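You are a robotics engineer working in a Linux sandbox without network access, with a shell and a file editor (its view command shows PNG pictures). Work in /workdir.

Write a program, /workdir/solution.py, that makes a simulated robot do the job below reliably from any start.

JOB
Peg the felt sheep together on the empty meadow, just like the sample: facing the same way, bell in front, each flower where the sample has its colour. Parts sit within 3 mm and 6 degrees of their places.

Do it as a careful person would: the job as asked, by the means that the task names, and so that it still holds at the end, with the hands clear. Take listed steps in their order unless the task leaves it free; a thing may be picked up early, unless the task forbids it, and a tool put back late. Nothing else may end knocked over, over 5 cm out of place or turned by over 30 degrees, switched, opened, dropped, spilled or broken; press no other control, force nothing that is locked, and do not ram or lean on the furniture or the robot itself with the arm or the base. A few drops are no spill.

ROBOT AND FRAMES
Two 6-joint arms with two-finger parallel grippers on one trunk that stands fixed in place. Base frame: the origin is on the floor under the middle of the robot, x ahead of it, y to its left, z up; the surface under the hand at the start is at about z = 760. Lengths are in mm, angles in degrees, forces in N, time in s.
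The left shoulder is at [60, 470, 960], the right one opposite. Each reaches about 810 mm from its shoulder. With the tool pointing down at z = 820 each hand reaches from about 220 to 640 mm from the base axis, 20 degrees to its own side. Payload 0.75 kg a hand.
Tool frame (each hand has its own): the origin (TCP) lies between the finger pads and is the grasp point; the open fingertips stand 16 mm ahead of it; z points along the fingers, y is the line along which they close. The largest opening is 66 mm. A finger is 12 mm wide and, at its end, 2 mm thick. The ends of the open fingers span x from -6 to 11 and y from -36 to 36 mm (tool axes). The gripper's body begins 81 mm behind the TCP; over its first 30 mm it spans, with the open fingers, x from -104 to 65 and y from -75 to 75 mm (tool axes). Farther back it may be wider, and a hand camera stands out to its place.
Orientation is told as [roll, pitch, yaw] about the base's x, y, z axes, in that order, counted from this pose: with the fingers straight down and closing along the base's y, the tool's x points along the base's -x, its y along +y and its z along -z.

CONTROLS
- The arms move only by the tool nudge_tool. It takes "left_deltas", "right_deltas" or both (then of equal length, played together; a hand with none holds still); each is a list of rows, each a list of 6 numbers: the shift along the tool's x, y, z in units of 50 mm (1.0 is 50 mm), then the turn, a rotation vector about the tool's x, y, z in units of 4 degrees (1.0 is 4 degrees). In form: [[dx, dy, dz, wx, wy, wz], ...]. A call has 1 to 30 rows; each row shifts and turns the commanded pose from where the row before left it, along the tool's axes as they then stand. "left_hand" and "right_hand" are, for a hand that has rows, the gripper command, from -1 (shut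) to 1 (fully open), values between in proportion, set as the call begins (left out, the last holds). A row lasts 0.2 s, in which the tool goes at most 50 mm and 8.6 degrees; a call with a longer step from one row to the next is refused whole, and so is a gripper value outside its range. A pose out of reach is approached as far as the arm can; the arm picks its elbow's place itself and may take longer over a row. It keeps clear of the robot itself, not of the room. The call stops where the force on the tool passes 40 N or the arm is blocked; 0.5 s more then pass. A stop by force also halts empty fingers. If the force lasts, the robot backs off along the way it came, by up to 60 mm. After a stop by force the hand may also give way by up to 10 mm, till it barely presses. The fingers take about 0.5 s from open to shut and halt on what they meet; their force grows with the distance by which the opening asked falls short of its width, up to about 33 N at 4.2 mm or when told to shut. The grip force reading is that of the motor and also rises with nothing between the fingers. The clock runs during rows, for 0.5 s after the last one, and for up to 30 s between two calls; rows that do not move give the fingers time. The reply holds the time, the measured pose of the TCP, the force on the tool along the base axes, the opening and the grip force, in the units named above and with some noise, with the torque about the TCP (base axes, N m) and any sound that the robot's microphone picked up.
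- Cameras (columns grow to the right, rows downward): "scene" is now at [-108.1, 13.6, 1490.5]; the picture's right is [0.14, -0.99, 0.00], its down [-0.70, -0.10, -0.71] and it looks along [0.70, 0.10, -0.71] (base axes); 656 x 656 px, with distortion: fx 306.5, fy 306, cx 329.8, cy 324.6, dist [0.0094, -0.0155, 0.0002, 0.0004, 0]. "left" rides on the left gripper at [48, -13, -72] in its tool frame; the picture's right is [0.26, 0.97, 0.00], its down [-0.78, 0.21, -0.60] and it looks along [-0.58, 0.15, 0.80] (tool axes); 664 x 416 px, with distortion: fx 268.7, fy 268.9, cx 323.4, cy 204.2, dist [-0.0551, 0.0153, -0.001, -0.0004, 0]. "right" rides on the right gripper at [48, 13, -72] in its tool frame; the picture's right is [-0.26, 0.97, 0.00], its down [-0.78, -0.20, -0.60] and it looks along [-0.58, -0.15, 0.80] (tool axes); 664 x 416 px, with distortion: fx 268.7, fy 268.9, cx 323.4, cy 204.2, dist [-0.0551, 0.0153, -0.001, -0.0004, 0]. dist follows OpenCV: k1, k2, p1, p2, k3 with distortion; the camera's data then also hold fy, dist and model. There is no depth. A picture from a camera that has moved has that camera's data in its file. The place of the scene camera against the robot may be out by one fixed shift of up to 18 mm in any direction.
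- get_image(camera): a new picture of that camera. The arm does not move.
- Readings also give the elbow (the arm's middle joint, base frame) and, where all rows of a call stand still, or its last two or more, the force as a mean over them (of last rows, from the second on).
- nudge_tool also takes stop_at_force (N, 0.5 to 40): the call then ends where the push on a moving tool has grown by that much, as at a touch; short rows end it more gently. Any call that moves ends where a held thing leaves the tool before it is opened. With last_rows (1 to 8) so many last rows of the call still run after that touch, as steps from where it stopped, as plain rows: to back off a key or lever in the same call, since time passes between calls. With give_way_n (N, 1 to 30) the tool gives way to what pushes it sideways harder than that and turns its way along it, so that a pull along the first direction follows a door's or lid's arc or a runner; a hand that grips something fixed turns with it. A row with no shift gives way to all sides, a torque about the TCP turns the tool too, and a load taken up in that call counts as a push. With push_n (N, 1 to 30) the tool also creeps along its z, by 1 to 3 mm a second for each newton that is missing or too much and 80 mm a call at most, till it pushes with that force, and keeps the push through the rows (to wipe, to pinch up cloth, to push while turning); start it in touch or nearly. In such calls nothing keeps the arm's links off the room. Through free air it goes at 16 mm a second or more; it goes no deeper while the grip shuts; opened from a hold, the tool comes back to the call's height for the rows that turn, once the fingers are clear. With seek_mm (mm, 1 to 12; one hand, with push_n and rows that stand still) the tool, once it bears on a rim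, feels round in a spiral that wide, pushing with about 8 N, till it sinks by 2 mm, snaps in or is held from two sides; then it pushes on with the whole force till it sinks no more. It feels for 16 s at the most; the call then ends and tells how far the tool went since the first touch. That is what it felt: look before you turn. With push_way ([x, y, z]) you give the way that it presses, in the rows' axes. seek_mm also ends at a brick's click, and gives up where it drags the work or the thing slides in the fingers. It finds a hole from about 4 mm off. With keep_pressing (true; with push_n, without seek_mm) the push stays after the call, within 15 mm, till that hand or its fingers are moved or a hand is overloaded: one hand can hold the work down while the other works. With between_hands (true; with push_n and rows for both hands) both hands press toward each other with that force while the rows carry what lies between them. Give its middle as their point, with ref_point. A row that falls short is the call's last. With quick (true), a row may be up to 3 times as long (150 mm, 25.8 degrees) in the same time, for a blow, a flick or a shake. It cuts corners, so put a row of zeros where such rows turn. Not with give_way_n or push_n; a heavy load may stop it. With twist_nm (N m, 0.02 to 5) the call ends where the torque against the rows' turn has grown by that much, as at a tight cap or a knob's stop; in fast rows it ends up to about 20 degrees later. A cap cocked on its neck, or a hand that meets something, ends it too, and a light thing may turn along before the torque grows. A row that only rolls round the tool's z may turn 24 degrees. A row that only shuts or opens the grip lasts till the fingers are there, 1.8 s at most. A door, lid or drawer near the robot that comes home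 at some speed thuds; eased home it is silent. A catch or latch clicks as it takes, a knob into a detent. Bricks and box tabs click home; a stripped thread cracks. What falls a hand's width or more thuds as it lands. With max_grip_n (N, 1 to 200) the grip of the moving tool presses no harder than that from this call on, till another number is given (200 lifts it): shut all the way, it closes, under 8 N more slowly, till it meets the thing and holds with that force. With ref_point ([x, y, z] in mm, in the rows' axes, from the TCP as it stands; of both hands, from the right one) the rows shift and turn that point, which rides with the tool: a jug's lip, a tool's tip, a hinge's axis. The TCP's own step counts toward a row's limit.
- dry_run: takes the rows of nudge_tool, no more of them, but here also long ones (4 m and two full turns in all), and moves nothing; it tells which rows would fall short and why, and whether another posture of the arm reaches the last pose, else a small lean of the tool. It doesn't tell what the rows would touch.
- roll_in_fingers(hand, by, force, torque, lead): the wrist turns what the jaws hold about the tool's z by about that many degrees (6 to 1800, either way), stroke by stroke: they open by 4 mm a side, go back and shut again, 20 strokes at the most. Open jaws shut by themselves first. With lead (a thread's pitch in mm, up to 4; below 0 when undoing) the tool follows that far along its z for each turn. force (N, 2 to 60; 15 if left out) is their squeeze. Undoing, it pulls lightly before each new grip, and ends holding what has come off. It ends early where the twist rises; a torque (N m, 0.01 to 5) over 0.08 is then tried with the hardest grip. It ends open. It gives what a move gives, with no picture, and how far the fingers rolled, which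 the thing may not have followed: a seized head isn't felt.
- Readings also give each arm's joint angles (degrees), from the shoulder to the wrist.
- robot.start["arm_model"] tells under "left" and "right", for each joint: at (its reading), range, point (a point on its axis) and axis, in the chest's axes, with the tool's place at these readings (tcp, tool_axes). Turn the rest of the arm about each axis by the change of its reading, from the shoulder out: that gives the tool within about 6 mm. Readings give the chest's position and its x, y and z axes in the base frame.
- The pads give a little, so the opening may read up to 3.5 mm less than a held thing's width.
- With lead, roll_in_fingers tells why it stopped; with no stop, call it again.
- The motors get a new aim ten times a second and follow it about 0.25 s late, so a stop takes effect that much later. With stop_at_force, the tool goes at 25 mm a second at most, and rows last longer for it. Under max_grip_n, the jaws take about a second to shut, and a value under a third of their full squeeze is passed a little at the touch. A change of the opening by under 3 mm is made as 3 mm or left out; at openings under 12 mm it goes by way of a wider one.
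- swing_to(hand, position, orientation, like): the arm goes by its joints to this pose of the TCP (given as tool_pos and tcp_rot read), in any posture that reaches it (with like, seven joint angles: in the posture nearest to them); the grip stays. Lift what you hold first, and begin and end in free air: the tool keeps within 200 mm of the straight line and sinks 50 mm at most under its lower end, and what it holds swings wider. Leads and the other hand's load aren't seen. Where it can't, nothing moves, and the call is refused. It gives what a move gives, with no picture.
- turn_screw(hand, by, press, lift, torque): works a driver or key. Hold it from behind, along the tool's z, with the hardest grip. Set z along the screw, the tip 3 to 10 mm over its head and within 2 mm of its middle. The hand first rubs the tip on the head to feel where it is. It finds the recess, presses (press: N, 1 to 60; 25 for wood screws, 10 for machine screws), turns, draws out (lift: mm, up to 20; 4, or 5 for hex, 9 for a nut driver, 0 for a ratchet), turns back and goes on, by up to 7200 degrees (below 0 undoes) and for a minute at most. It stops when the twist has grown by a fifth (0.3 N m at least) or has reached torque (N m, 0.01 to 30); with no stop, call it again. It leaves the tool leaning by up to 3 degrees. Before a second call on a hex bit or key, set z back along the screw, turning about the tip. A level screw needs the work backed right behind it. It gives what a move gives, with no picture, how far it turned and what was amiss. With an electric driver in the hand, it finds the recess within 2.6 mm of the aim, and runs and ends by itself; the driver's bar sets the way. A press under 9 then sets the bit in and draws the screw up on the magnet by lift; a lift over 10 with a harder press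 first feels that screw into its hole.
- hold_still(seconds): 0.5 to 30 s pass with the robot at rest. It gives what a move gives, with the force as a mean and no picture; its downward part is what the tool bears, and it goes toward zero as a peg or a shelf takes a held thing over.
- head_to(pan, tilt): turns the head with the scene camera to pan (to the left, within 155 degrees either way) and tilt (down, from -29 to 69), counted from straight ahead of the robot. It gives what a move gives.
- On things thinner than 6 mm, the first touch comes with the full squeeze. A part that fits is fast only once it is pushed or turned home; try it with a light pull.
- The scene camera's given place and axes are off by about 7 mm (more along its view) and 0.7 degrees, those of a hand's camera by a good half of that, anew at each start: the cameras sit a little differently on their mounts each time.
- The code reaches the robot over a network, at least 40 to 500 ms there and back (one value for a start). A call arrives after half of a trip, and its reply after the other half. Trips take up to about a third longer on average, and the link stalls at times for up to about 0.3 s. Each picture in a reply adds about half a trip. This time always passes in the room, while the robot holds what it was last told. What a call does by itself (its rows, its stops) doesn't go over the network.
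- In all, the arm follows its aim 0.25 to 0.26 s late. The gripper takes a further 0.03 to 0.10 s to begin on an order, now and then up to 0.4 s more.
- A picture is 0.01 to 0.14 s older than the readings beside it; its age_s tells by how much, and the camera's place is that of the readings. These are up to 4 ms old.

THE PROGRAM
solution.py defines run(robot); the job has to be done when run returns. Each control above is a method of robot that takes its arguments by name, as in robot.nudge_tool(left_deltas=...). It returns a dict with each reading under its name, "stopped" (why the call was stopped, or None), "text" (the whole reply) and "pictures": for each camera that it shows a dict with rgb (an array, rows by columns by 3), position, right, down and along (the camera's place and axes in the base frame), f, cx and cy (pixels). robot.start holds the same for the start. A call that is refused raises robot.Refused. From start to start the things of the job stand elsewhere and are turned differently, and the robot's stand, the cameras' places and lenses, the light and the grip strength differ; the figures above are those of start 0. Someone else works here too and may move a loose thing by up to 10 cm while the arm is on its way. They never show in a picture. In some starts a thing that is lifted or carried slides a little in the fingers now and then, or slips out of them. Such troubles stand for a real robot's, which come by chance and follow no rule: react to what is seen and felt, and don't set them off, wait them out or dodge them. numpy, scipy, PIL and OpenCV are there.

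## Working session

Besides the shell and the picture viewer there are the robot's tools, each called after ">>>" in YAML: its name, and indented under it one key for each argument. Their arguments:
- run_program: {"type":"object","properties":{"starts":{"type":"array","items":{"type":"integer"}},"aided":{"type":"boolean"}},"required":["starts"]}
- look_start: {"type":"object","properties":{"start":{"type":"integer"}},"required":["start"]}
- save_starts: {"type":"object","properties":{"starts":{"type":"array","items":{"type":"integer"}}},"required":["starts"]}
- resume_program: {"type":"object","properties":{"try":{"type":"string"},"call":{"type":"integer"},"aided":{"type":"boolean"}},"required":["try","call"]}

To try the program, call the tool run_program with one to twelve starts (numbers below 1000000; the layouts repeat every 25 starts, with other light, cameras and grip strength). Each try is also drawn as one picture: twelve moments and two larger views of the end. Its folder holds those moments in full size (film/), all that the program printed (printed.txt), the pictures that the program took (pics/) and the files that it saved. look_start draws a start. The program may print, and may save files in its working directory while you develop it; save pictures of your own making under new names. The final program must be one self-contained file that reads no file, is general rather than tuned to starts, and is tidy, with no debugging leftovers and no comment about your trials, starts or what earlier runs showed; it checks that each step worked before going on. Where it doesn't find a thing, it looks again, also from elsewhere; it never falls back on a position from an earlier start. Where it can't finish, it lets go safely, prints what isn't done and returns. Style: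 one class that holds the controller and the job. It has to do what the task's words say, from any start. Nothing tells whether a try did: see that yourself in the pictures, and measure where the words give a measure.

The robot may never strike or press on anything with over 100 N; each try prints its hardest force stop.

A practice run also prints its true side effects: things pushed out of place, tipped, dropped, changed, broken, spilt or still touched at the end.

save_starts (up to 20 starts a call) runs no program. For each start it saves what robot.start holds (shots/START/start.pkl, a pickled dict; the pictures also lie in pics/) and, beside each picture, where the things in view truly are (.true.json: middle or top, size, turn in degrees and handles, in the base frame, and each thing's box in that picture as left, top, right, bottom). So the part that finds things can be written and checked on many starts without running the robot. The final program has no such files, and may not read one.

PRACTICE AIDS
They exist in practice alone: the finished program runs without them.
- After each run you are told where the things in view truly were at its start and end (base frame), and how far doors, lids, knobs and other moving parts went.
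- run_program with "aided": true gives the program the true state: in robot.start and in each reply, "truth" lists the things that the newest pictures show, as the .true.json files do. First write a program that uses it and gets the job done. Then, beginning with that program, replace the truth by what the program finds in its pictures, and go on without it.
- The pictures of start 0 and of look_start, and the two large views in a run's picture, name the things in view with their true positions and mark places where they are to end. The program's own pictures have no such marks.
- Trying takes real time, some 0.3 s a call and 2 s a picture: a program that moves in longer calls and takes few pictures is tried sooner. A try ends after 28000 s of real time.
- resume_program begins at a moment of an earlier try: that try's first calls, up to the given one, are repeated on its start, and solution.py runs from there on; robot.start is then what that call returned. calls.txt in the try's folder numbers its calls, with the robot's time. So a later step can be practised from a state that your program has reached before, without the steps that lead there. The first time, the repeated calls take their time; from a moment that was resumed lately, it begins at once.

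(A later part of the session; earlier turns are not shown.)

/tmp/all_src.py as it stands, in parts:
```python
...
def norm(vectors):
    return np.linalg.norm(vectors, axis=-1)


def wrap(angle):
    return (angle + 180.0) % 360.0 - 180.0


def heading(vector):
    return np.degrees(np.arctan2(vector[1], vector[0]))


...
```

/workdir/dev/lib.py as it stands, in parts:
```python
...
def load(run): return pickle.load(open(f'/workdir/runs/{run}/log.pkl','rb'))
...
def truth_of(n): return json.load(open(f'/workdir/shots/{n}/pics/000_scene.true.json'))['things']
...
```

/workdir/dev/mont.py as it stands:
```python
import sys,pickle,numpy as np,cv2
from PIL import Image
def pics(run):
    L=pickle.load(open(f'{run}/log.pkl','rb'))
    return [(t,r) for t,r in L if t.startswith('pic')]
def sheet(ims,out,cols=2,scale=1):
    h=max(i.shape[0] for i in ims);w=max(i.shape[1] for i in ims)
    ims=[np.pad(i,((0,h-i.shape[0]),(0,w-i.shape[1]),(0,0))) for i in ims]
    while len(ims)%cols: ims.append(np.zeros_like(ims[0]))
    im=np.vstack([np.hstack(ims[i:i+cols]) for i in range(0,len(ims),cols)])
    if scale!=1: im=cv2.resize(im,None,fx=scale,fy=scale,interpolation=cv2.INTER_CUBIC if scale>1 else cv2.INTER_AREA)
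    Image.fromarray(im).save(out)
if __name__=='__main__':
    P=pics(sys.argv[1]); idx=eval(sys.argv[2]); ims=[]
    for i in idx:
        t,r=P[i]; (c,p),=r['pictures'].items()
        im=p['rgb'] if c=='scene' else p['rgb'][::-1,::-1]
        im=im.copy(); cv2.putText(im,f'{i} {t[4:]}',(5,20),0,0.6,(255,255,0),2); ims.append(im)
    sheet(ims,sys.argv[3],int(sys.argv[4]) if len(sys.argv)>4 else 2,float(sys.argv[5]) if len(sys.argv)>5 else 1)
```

View /workdir/start0/pics/000_scene.png

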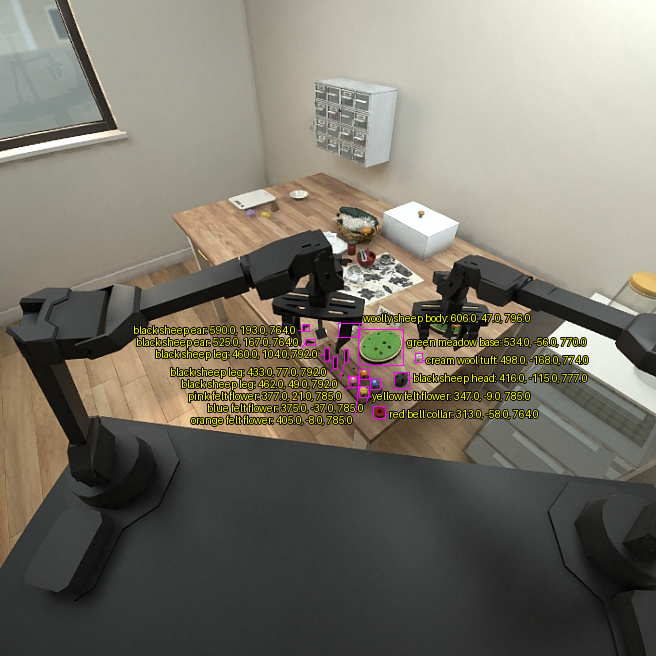

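```bash
cd /workdir; cat dev/lib.py; cat dev/g2.py; cat dev/e8.py; cat dev/dry.py; ls runs | tr '\n' ' '; python3 -c "
import json;d=json.load(open('shots/0/pics/000_scene.true.json'));print(json.dumps(d)[:3000])" 2>&1 | head -20; ls shots/0 shots/0/pics
```

```text
import sys,pickle,glob,json,time
import numpy as np,cv2
from PIL import Image
np.set_printoptions(precision=2,suppress=True,linewidth=180)
_src=''.join(open(_f).read() for _f in sorted(glob.glob('/workdir/src/*.py')))
open('/tmp/all_src.py','w').write(_src); exec(compile(_src,'/tmp/all_src.py','exec'))
sys.path.insert(0,'/workdir/dev')
from mont import sheet
def load(run): return pickle.load(open(f'/workdir/runs/{run}/log.pkl','rb'))
def shots(run):
    """(tag, camera, picture, last reading)"""
    out=[];last=None
    for t,r in load(run):
        if t.startswith('pic'):
            (h,p),=r['pictures'].items(); out.append((t[4:],h,p,last))
        elif 'left_tool_pos' in r: last=r
    return out
def draw(view,things,others=(),zoom=4,size=None,centre=None,label='',search=2.5,flip=True):
    lines=[outline(view,t,list(things)+list(others)+list(getattr(view,'fingers',()))) for t in things]
    allp=np.concatenate([l.pixels for l in lines]+[np.zeros((0,2))])
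    if not len(allp): allp=np.array([view.size/2])
    c=(allp.min(0)+allp.max(0))/2 if centre is None else np.array(centre)
    if size is None: size=np.ptp(allp,axis=0)+30
    size=np.broadcast_to(size,2)
    o=c-size/2
    M=np.array([[zoom,0,-o[0]*zoom],[0,zoom,-o[1]*zoom]])
    im=cv2.warpAffine(np.clip(view.rgb,0,255),M,tuple(int(x) for x in size*zoom),flags=cv2.INTER_CUBIC)
    im=(255*(np.clip(im,0,255)/255)**0.75).astype(np.uint8)
    for l in lines:
        if not len(l.pixels): continue
        off,w=find_edges(view,l,search)
        for p,n,d,k in zip(l.pixels,l.normals,off,w):
            a=((p-o)*zoom*8).astype(int);b=((p+n*d-o)*zoom*8).astype(int)
            if k>0.2: cv2.line(im,tuple(a),tuple(b),(255,255,0),1,cv2.LINE_AA,3)
            cv2.circle(im,tuple(a),8,(0,255,255) if k>0.2 else (255,0,0),-1,cv2.LINE_AA,3)
    if flip: im=im[::-1,::-1].copy()
    cv2.putText(im,label,(3,14),0,0.45,(255,255,255),3);cv2.putText(im,label,(3,14),0,0.45,(0,0,160),1)
    return im
def flat_pts(view,px):
    return cv2.undistortPointsIter(np.asarray(px,float).reshape(-1,1,2),view.lens,view.dist,None,None,(3,20,1e-6)).reshape(-1,2)
def hull_dist(local,pts):
    p=local[:,:2]/local[:,2:]
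    r=p[cv2.convexHull((p*1000).astype(np.float32),returnPoints=False)[:,0]]
    s=np.roll(r,-1,0)-r; n=s[:,::-1]*[1,-1]/norm(s)[:,None]
    return (pts@n.T-np.sum(r*n,1)).max(1)
class Light:
    """stand-in for piece() that skips the hull planes"""
    def __enter__(s):
        g=globals(); s.old=g['piece']; g['piece']=lambda points,*a,**k:Record(points=np.array(points,float),centre=0)
    def __exit__(s,*a): globals()['piece']=s.old
def shape_fit(build,par,sig,views,searches=(6,3,2),verbose=True):
    """build(dict)->list over views of (camera pose,[things],[others]); par: dict name->value(s); sig: dict name->sigma"""
    names=list(sig); sizes=[np.size(par[k]) for k in names]
    x0=np.concatenate([np.ravel(par[k]) for k in names]).astype(float); s0=np.concatenate([np.broadcast_to(np.ravel(sig[k]),n) for k,n in zip(names,sizes)]).astype(float)
    def unpack(x):
        d=dict(par);i=0
        for k,n in zip(names,sizes): d[k]=x[i:i+n].reshape(np.shape(par[k])) if np.ndim(par[k]) else x[i]; i+=n
        return d
    x=x0.copy()
    for search in searches:
        obs=[]
        for vi,(v,(cam,things,others)) in enumerate(zip(views,build(unpack(x)))):
            v.pose=cam
            for ti,t in enumerate(things):
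                l=outline(v,t,list(things)+list(others))
                if not len(l.points): continue
                off,w=find_edges(v,l,search); P=flat_pts(v,l.pixels+l.normals*off[:,None])
                for k in set(l.owner):
                    m=(l.owner==k)&(w>0.2)
                    if m.any(): obs.append((vi,ti,k,P[m],np.sqrt(w[m]*t.shape[k].trust)))
        def res(x,split=False):
            with Light(): B=build(unpack(x))
            ic=[inv(b[0]) for b in B]
            r=[hull_dist(carry(ic[vi]@B[vi][1][ti].pose,B[vi][1][ti].shape[k].points),P)*views[vi].lens[0,0]*w for vi,ti,k,P,w in obs]
            return r if split else np.concatenate(r)
        for it in range(4):
            r=res(x); J=np.stack([(res(x+np.eye(len(x))[i]*0.02)-r)/0.02 for i in range(len(x))],1)
            w=1/(1+(r/max(0.7,search/3/(it+1)))**2)
            N=J.T@(J*w[:,None])+np.diag(s0**-2)
            x=x-np.linalg.solve(N,J.T@(w*r)+(x-x0)/s0**2)
        r=res(x)
        if verbose: print('search',search,'n',len(r),'mad',np.median(np.abs(r)).round(3),'out',(np.abs(r)>1.3).mean().round(3))
    d=unpack(x); B=build(d)
    for v,b in zip(views,B): v.pose=b[0]
    d['_sd']=unpack(np.sqrt(np.diag(np.linalg.inv(N)))); d['_res']=[(o[:3],q) for o,q in zip(obs,res(x,True))]
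    return d,B
def show(d,keys):
    for k in keys: print(' ',k,np.round(d[k],2),'+-',np.round(d['_sd'][k],2))
NOMINAL={'left':twist([48.5,-13,-72.2,-31.2,-24,72.4]),'right':twist([48.5,12.8,-72.8,-25.7,-33.4,100.8])}
def start_of(n): return pickle.load(open(f'/workdir/shots/{n}/start.pkl','rb'))
def truth_of(n): return json.load(open(f'/workdir/shots/{n}/pics/000_scene.true.json'))['things']
exec(open('/workdir/dev/logger.py').read())
def builder5():
    b=SheepBuilder(Record(start=start_of(5))); cal5(b); return b
def views_of(run,b=None,tags=None):
    b=b or builder5(); out=[]
    for t,h,p,r in shots(run):
        if h=='scene' or (tags and t not in tags): continue
        b.note(r); b.robot.get_image=lambda camera:{'pictures':{h:p}}
        v=b.look(h); v.tag=t; out.append(v)
    return out
def tile(v,point,mm=70,px=270,label=''):
    c=project(v,np.array([point],float))[0]; s=mm*268/norm(np.array(point)-v.pose[:3,3]); z=px/s
    up=project(v,np.array([point])+[0,0,5.])[0]-c; ang=np.degrees(np.arctan2(up[0],-up[1]))
    M=cv2.getRotationMatrix2D(tuple(c),ang,z); M[:,2]+=px/2-c
    im=cv2.warpAffine(np.clip(v.rgb,0,255),M,(px,px),flags=cv2.INTER_CUBIC)
    im=(255*(np.clip(im,0,255)/255)**0.7).astype(np.uint8); cv2.putText(im,label,(3,14),0,0.45,(255,255,255),3);cv2.putText(im,label,(3,14),0,0.45,(0,0,160),1)
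    return im,M
def over(v,things,point=None,mm=70,px=270,label='',others=(),search=2.5):
    if point is None: point=carry(things[0].pose,np.mean([p.centre for p in things[0].shape[:2]],0))
    im,M=tile(v,point,mm,px,label)
    for t in things:
        l=outline(v,t,list(things)+list(others)+list(getattr(v,'fingers',())))
        if not len(l.pixels): continue
        off,w=find_edges(v,l,search)
        for p,n,d,k in zip(l.pixels,l.normals,off,w):
            a=((M@np.r_[p,1])*8).astype(int);b=((M@np.r_[p+n*d,1])*8).astype(int)
            if k>0.2: cv2.line(im,tuple(a),tuple(b),(255,255,0),1,cv2.LINE_AA,3)
            cv2.circle(im,tuple(a),8,(0,255,255) if k>0.2 else (255,0,0),-1,cv2.LINE_AA,3)
    return im
def snaps(run):
    S=shots(run);out=[]
    def th(d): t=place(d['shape'],d['pose'],floor=d['floor']);t.kind=d['kind'];return t
    for e in pickle.load(open(f'/workdir/runs/{run}/extra.pkl','rb')):
        tag,vs,things,others,point=e;V=[]
        for d in vs:
            v=make_view(S[d['index']][2],d['pose']);v.fingers=[th(f) for f in d['fingers']];v.index=d['index'];V.append(v)
        out.append(Record(tag=tag,views=V,things=[th(t) for t in things],others=[th(t) for t in others],point=point))
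    return out
def snapsheet(S,out='v_a.png',cols=6,mm=70,px=270,raw=False):
    sheet([tile(v,s.point,mm,px,f'{v.index} {s.tag}')[0] if raw else over(v,s.things,s.point,mm,px,f'{v.index} {s.tag}',s.others) for s in S for v in s.views],out,cols)
def replay(run):
    """builder, scene views, hand views of a logged run"""
    L=load(run);st=dict(start_of(5));first=[r for t,r in L if 'left_tool_pos' in r][0]
    b=SheepBuilder(Record(start=st));S=[];V=[]
    for k,(t,h,p,r) in enumerate(shots(run)):
        if h=='scene': S.append(make_view(p,given_camera(p)));continue
        b.note(r);b.robot.get_image=lambda camera:{'pictures':{h:p}};v=b.look(h);v.index=k;V.append(v)
    return b,S,V
exec(open('/workdir/dev/lib.py').read())
def kind_of(n): return n.split()[0] if 'flower' in n else 'meadow' if 'meadow' in n else n.split()[-1]
for n in eval(sys.argv[1]):
    b,S,V=replay(glob.glob(f'runs/01[345]_start{n}')[0][5:]);t0=time.time()
    ok=b.calibrate_on_meadow(V,green_patches(S[0])[0].pose),b.read_sample(V)
    b.overview=lambda *a:print('   (more views)') or []
    b.take_stock(V);t1=time.time()
    T=truth_of(n)[:16];off=b.ground.part.pose[:2,3]-T[0]['centre'][:2];line=f"{n} {ok} {''.join(s.kind[0] for s in b.seats[4:8])} {heading(b.seats[8].offset[:,0]):.0f} sign {b.fixtures[-1].__dict__.get('rating',0):.2f} rack {wrap(heading(b.rack.part.pose[:,0])-T[1]['yaw']):.1f} n={len(b.loose)}:"
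    for p in b.loose:
        tt=[t for t in T if kind_of(t['name'])==p.kind];m=carry(p.pose,KINDS[p.kind].middle);d=[norm(m[:2]-off-t['centre'][:2]) for t in tt];y=wrap(heading(p.pose[:,0])-tt[np.argmin(d)]['yaw'])*(KINDS[p.kind].period==360)
        if min(d)>6 or abs(y)>7 or p.rating<.45: line+=f' {p.kind} {p.rating:.2f} d{min(d):.0f} y{y:.0f}'
    print(line,round(t1-t0,1))
    b.robot=None;del b.overview;pickle.dump(b,open(f'/tmp/b{n}.pkl','wb'))
def green_spots(view):
    mask=cv2.morphologyEx((likeness(view,'grass')>.4).astype(np.uint8),cv2.MORPH_CLOSE,np.ones((3,3)))
    count,labels=cv2.connectedComponents(mask);out=[]
    for k in range(1,count):
        px=np.argwhere(labels==k)[:,::-1]
        if len(px)<25: continue
        P=on_level(view,px,780)[:,:2];c=P.mean(0);r=2*np.sqrt(np.linalg.eigvalsh(np.cov(P.T)))
        area=cv2.contourArea(cv2.convexHull(P.astype(np.float32)))
        if 150<c[0]<900 and abs(c[1])<550: out.append((norm(r-[52,70]),c,r,area))
    return sorted(out,key=lambda x:x[0])
SURVEY=[(0,5,0,330,-130,-60),(0,35,0,260,0,0),(40,22,30,280,0,0),(-40,22,-30,280,0,0),(0,15,70,310,-60,0),(0,15,-70,310,-60,0)]
def survey_pose(b,h,M,da,lean,spin,dist,ax,ay):
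    arm=b.arms[h];a=heading(M-arm.shoulder);side=1 if h=='left' else -1
    pose=pointing(a+da*side,lean,spin*side);t=M+[ax,ay*-side,0]
    pose[:3,3]=t-pose[:3,:3]@(turn('y',-22)[:3,2]*dist+arm.mount[:3,3])
    pose[2,3]+=max(0,940-lowest(gripper(66.),pose))
    for back in range(0,400,10):
        p=shift(*(turn('z',a)[:3,0]*-back))@pose
        if b.strain(h,p)<1.0: return p
def run(robot):
    R=Logged(robot); b=SheepBuilder(R)
    try:
        b.park('left');b.park('right')
        R.head_to(pan=0,tilt=45)
        p=R.get_image(camera='scene')['pictures']['scene'];g=green_spots(make_view(p,given_camera(p)));print(g)
        M=np.r_[g[0][1],780]
        for h in HANDS:
            b.look(h)
            for s in SURVEY:
                p=survey_pose(b,h,M,*s)
                if p is None: print('none',s);continue
                b.follow(h,next(b.routes(h,b.joints_for(h,p))),45.);print(h,p[:3,3],b.arms[h].joints);b.look(h)
            b.park(h)
    except Trouble as e: print('TROUBLE',e)
    finally: R.save()
import sys,pickle,json,numpy as np
exec(open('/workdir/solution.py').read())
class Dry:
    Refused=RuntimeError
    def __init__(s,n):
        s.start=pickle.load(open(f'/workdir/shots/{n}/start.pkl','rb')); s.start['truth']=json.load(open(f'/workdir/shots/{n}/pics/000_scene.true.json'))['things']
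        s.r=dict(s.start,stopped=None); s.p={h:read_pose(s.start,h) for h in HANDS}; s.n=0;s.k=0;s.rows=0
        s.arm={h:arm_geometry(s.start,h) for h in HANDS};s.q={h:inverse(s.arm[h],s.p[h]) for h in HANDS}
    def nudge_tool(s,**kw):
        s.n+=1
        for h in HANDS:
            for row in kw.get(h+'_deltas',[]):
                d=np.array(row)*[50,50,50,4,4,4]; assert norm(d[:3])<=50 and norm(d[3:])<=8.6; s.p[h]=s.p[h]@twist(d);s.rows+=1
                c=inverse(s.arm[h],s.p[h])-JOINT_SAG;assert np.isfinite(c).all();s.q[h]=np.clip(s.q[h],c-JOINT_FRICTION,c+JOINT_FRICTION)
            P=forward(s.arm[h],s.q[h])[2];s.r[h+'_joint angles']=np.insert(s.q[h],2,0)
            if h+'_hand' in kw: s.r[h+'_gripper_width']=max(33*(1+kw[h+'_hand']),20)
            s.r[h+'_tool_pos']=P[:3,3]; s.r[h+'_tcp_rot']=Rotation.from_matrix((P@turn('y',180))[:3,:3]).as_euler('xyz',degrees=True)
        return dict(s.r)
    def head_to(s,**k): return dict(s.r)
    def get_image(s,camera): s.k+=1; p=dict(s.start['pictures'][camera]); return {'pictures':{camera:p}}
import os; os.chdir('/tmp'); d=Dry(int(sys.argv[1])); run(d); print('calls',d.n,'rows',d.rows,'pics',d.k)
002_start1 004_start5 005_start4 005_start5 006_start5 007_start5 008_start5 009_start5 010_start5 011_start5 012_start20 013_start0 013_start1 013_start10 013_start11 013_start2 013_start3 013_start4 013_start5 013_start6 013_start7 013_start8 013_start9 {"time_s": 0.0, "things": [{"name": "green meadow base", "centre": [534.0, -56.0, 770.0], "size": [150.0, 114.0, 20.0], "yaw": 136.0, "tilt": 0, "foot_top_z": [760.0, 780.0], "box": [358, 329, 403, 365]}, {"name": "black sheep leg", "centre": [460.0, 104.0, 792.0], "size": [11.0, 11.0, 56.0], "yaw": -135.0, "tilt": 0, "foot_top_z": [764.0, 820.0], "box": [324, 348, 329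, 361]}, {"name": "black sheep leg", "centre": [489.0, 76.0, 792.0], "size": [11.0, 11.0, 56.0], "yaw": -135.0, "tilt": 0, "foot_top_z": [764.0, 820.0]}, {"name": "black sheep leg", "centre": [433.0, 77.0, 792.0], "size": [11.0, 11.0, 56.0], "yaw": -135.0, "tilt": 0, "foot_top_z": [764.0, 820.0], "box": [333, 356, 337, 368]}, {"name": "black sheep leg", "centre": [462.0, 49.0, 792.0], "size": [11.0, 11.0, 56.0], "yaw": -135.0, "tilt": 0, "foot_top_z": [764.0, 820.0], "box": [344, 349, 348, 362]}, {"name": "yellow felt flower", "centre": [347.0, -9.0, 785.0], "size": [23.0, 23.0, 43.0], "yaw": -135.0, "tilt": 0, "foot_top_z": [764.0, 807.0], "box": [359, 386, 368, 397]}, {"name": "pink felt flower", "centre": [377.0, 21.0, 785.0], "size": [23.0, 23.0, 43.0], "yaw": -135.0, "tilt": 0, "foot_top_z": [764.0, 807.0], "box": [348, 376, 358, 387]}, {"name": "blue felt flower", "centre": [375.0, -37.0, 785.0], "size": [23.0, 23.0, 43.0], "yaw": -135.0, "tilt": 0, "foot_top_z": [764.0, 807.0], "box": [370, 378, 380, 389]}, {"name": "orange felt flower", "centre": [405.0, -8.0, 785.0], "size": [23.0, 23.0, 43.0], "yaw": -135.0, "tilt": 0, "foot_top_z": [764.0, 807.0], "box": [359, 369, 369, 379]}, {"name": "woolly sheep body", "centre": [606.0, 47.0, 796.0], "size": [90.0, 56.0, 72.0], "yaw": 158.0, "tilt": 0, "foot_top_z": [760.0, 832.0], "box": [338, 323, 359, 337]}, {"name": "red bell collar", "centre": [313.0, -58.0, 764.0], "size": [38.0, 30.0, 9.0], "yaw": 144.0, "tilt": 0, "foot_top_z": [760.0, 769.0], "box": [373, 406, 385, 418]}, {"name": "black sheep head", "centre": [416.0, -115.0, 777.0], "size": [57.0, 36.0, 34.0], "yaw": 145.0, "tilt": 0, "foot_top_z": [760.0, 794.0], "box": [394, 372, 409, 388]}, {"name": "black sheep ear", "centre": [525.0, 167.0, 764.0], "size": [16.0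, 30.0, 20.0], "yaw": -151.0, "tilt": 31, "foot_top_z": [746.0, 781.0], "box": [305, 339, 315, 345]}, {"name": "black sheep ear", "centre": [590.0, 193.0, 764.0], "size": [16.0, 30.0, 20.0], "yaw": -115.0, "tilt": 31, "foot_top_z": [746.0, 781.0], "box": [302, 324, 309, 331]}, {"name": "cream wool tuft", "centre": [563.0, 128.0, 774.0], "size": [20.0, 20.0, 29.0], "yaw": 61.0, "tilt": 0, "foot_top_z": [760.0, 789.0]}, {"name": "cream wool tuft", "centre": [498.0, -168.0, 774.0], "size": [20.0, 20.0, 29.0], "yaw": -28.0, "tilt": 0, "foot_top_z": [760.0, 789.0], "box": [415, 353, 422, 362]}]}
shots/0:
pics
start.pkl

shots/0/pics:
000_left.json
000_left.png
000_left.true.json
000_right.json
000_right.png
000_right.true.json
000_scene.json
000_scene.png
000_scene.true.json
```

```bash
cd /workdir; cat > dev/q1.py <<'E'
exec(open('/workdir/dev/lib.py').read())
for n in range(25):
    T=truth_of(n);m=np.array(T[0]['centre'][:2]);S=np.array([[60,470],[60,-470]])
    d=norm(m-S);k=np.argmin(d)
    far=sorted([(norm(np.array(t['centre'][:2])-S).min(),t['name'].split()[-1]) for t in T[1:16]])[::-1][:3]
    print(n,m,'LR'[k],d.round(),'yaw rel',[round(wrap(T[0]['yaw']+180-heading(m-s))) for s in S],[(round(a),b) for a,b in far],len(T))
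E
python3 dev/q1.py; python3 -c "
import pickle;s=pickle.load(open('/workdir/shots/0/start.pkl','rb'));print(s['arm_model']['right']['range'])"
```

```text
0 [534. -56.] R [708. 629.] yaw rel [4, -85] [(691, 'body'), (608, 'tuft'), (598, 'ear')] 16
1 [581. -22.] R [717. 687.] yaw rel [97, 13] [(647, 'tuft'), (605, 'ear'), (590, 'leg')] 16
2 [577. -51.] R [734. 665.] yaw rel [85, 1] [(639, 'tuft'), (582, 'leg'), (582, 'leg')] 16
3 [575. -43.] R [727. 669.] yaw rel [78, -7] [(745, 'tuft'), (620, 'ear'), (580, 'flower')] 16
4 [553. -30.] R [702. 661.] yaw rel [94, 7] [(663, 'ear'), (609, 'tuft'), (608, 'tuft')] 16
5 [412. -42.] R [621. 554.] yaw rel [143, 37] [(533, 'ear'), (529, 'leg'), (514, 'body')] 16
6 [586. -19.] R [718. 693.] yaw rel [81, -3] [(734, 'tuft'), (671, 'ear'), (640, 'tuft')] 16
7 [430. -23.] R [616. 580.] yaw rel [126, 23] [(538, 'body'), (523, 'leg'), (507, 'leg')] 16
8 [570. -52.] R [730. 659.] yaw rel [94, 9] [(718, 'collar'), (664, 'ear'), (634, 'tuft')] 16
9 [588. -15.] R [717. 697.] yaw rel [83, -1] [(737, 'ear'), (710, 'tuft'), (637, 'ear')] 16
10 [554. -57.] R [722. 644.] yaw rel [11, -76] [(683, 'tuft'), (591, 'leg'), (587, 'leg')] 16
11 [607.  26.] L [705. 738.] yaw rel [172, 91] [(689, 'ear'), (660, 'ear'), (615, 'tuft')] 16
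12 [ 552. -106.] R [758. 612.] yaw rel [94, 9] [(729, 'tuft'), (698, 'ear'), (642, 'collar')] 16
13 [550. -42.] R [709. 651.] yaw rel [93, 6] [(662, 'tuft'), (631, 'ear'), (587, 'ear')] 16
14 [403.  84.] L [516. 652.] yaw rel [138, 32] [(559, 'ear'), (527, 'body'), (523, 'leg')] 16
15 [ 521. -158.] R [779. 557.] yaw rel [103, 15] [(705, 'ear'), (643, 'leg'), (640, 'leg')] 16
16 [555. -43.] R [713. 654.] yaw rel [93, 6] [(641, 'ear'), (582, 'leg'), (582, 'leg')] 16
17 [426. -25.] R [616. 576.] yaw rel [135, 30] [(652, 'collar'), (517, 'leg'), (505, 'body')] 16
18 [492.  45.] L [606. 672.] yaw rel [124, 29] [(676, 'tuft'), (592, 'collar'), (549, 'ear')] 16
19 [537. -31.] R [692. 648.] yaw rel [87, -2] [(659, 'tuft'), (613, 'ear'), (590, 'leg')] 16
20 [ 576. -121.] R [785. 623.] yaw rel [-84, -167] [(652, 'leg'), (637, 'ear'), (625, 'leg')] 16
21 [580. -86.] R [761. 646.] yaw rel [80, -3] [(724, 'head'), (633, 'leg'), (602, 'leg')] 16
22 [574.  -8.] R [702. 691.] yaw rel [179, 94] [(604, 'tuft'), (582, 'leg'), (582, 'leg')] 16
23 [503. -42.] R [677. 616.] yaw rel [95, 2] [(699, 'ear'), (643, 'ear'), (614, 'tuft')] 16
24 [403. -18.] R [596. 567.] yaw rel [154, 46] [(561, 'body'), (489, 'flower'), (488, 'collar')] 16
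[[-175.0, 175.0], [-104.0, 70.0], [0.0, 0.0], [2.0, 178.0], [-175.0, 175.0], [-105.0, 126.0], [-175.0, 175.0]]
```

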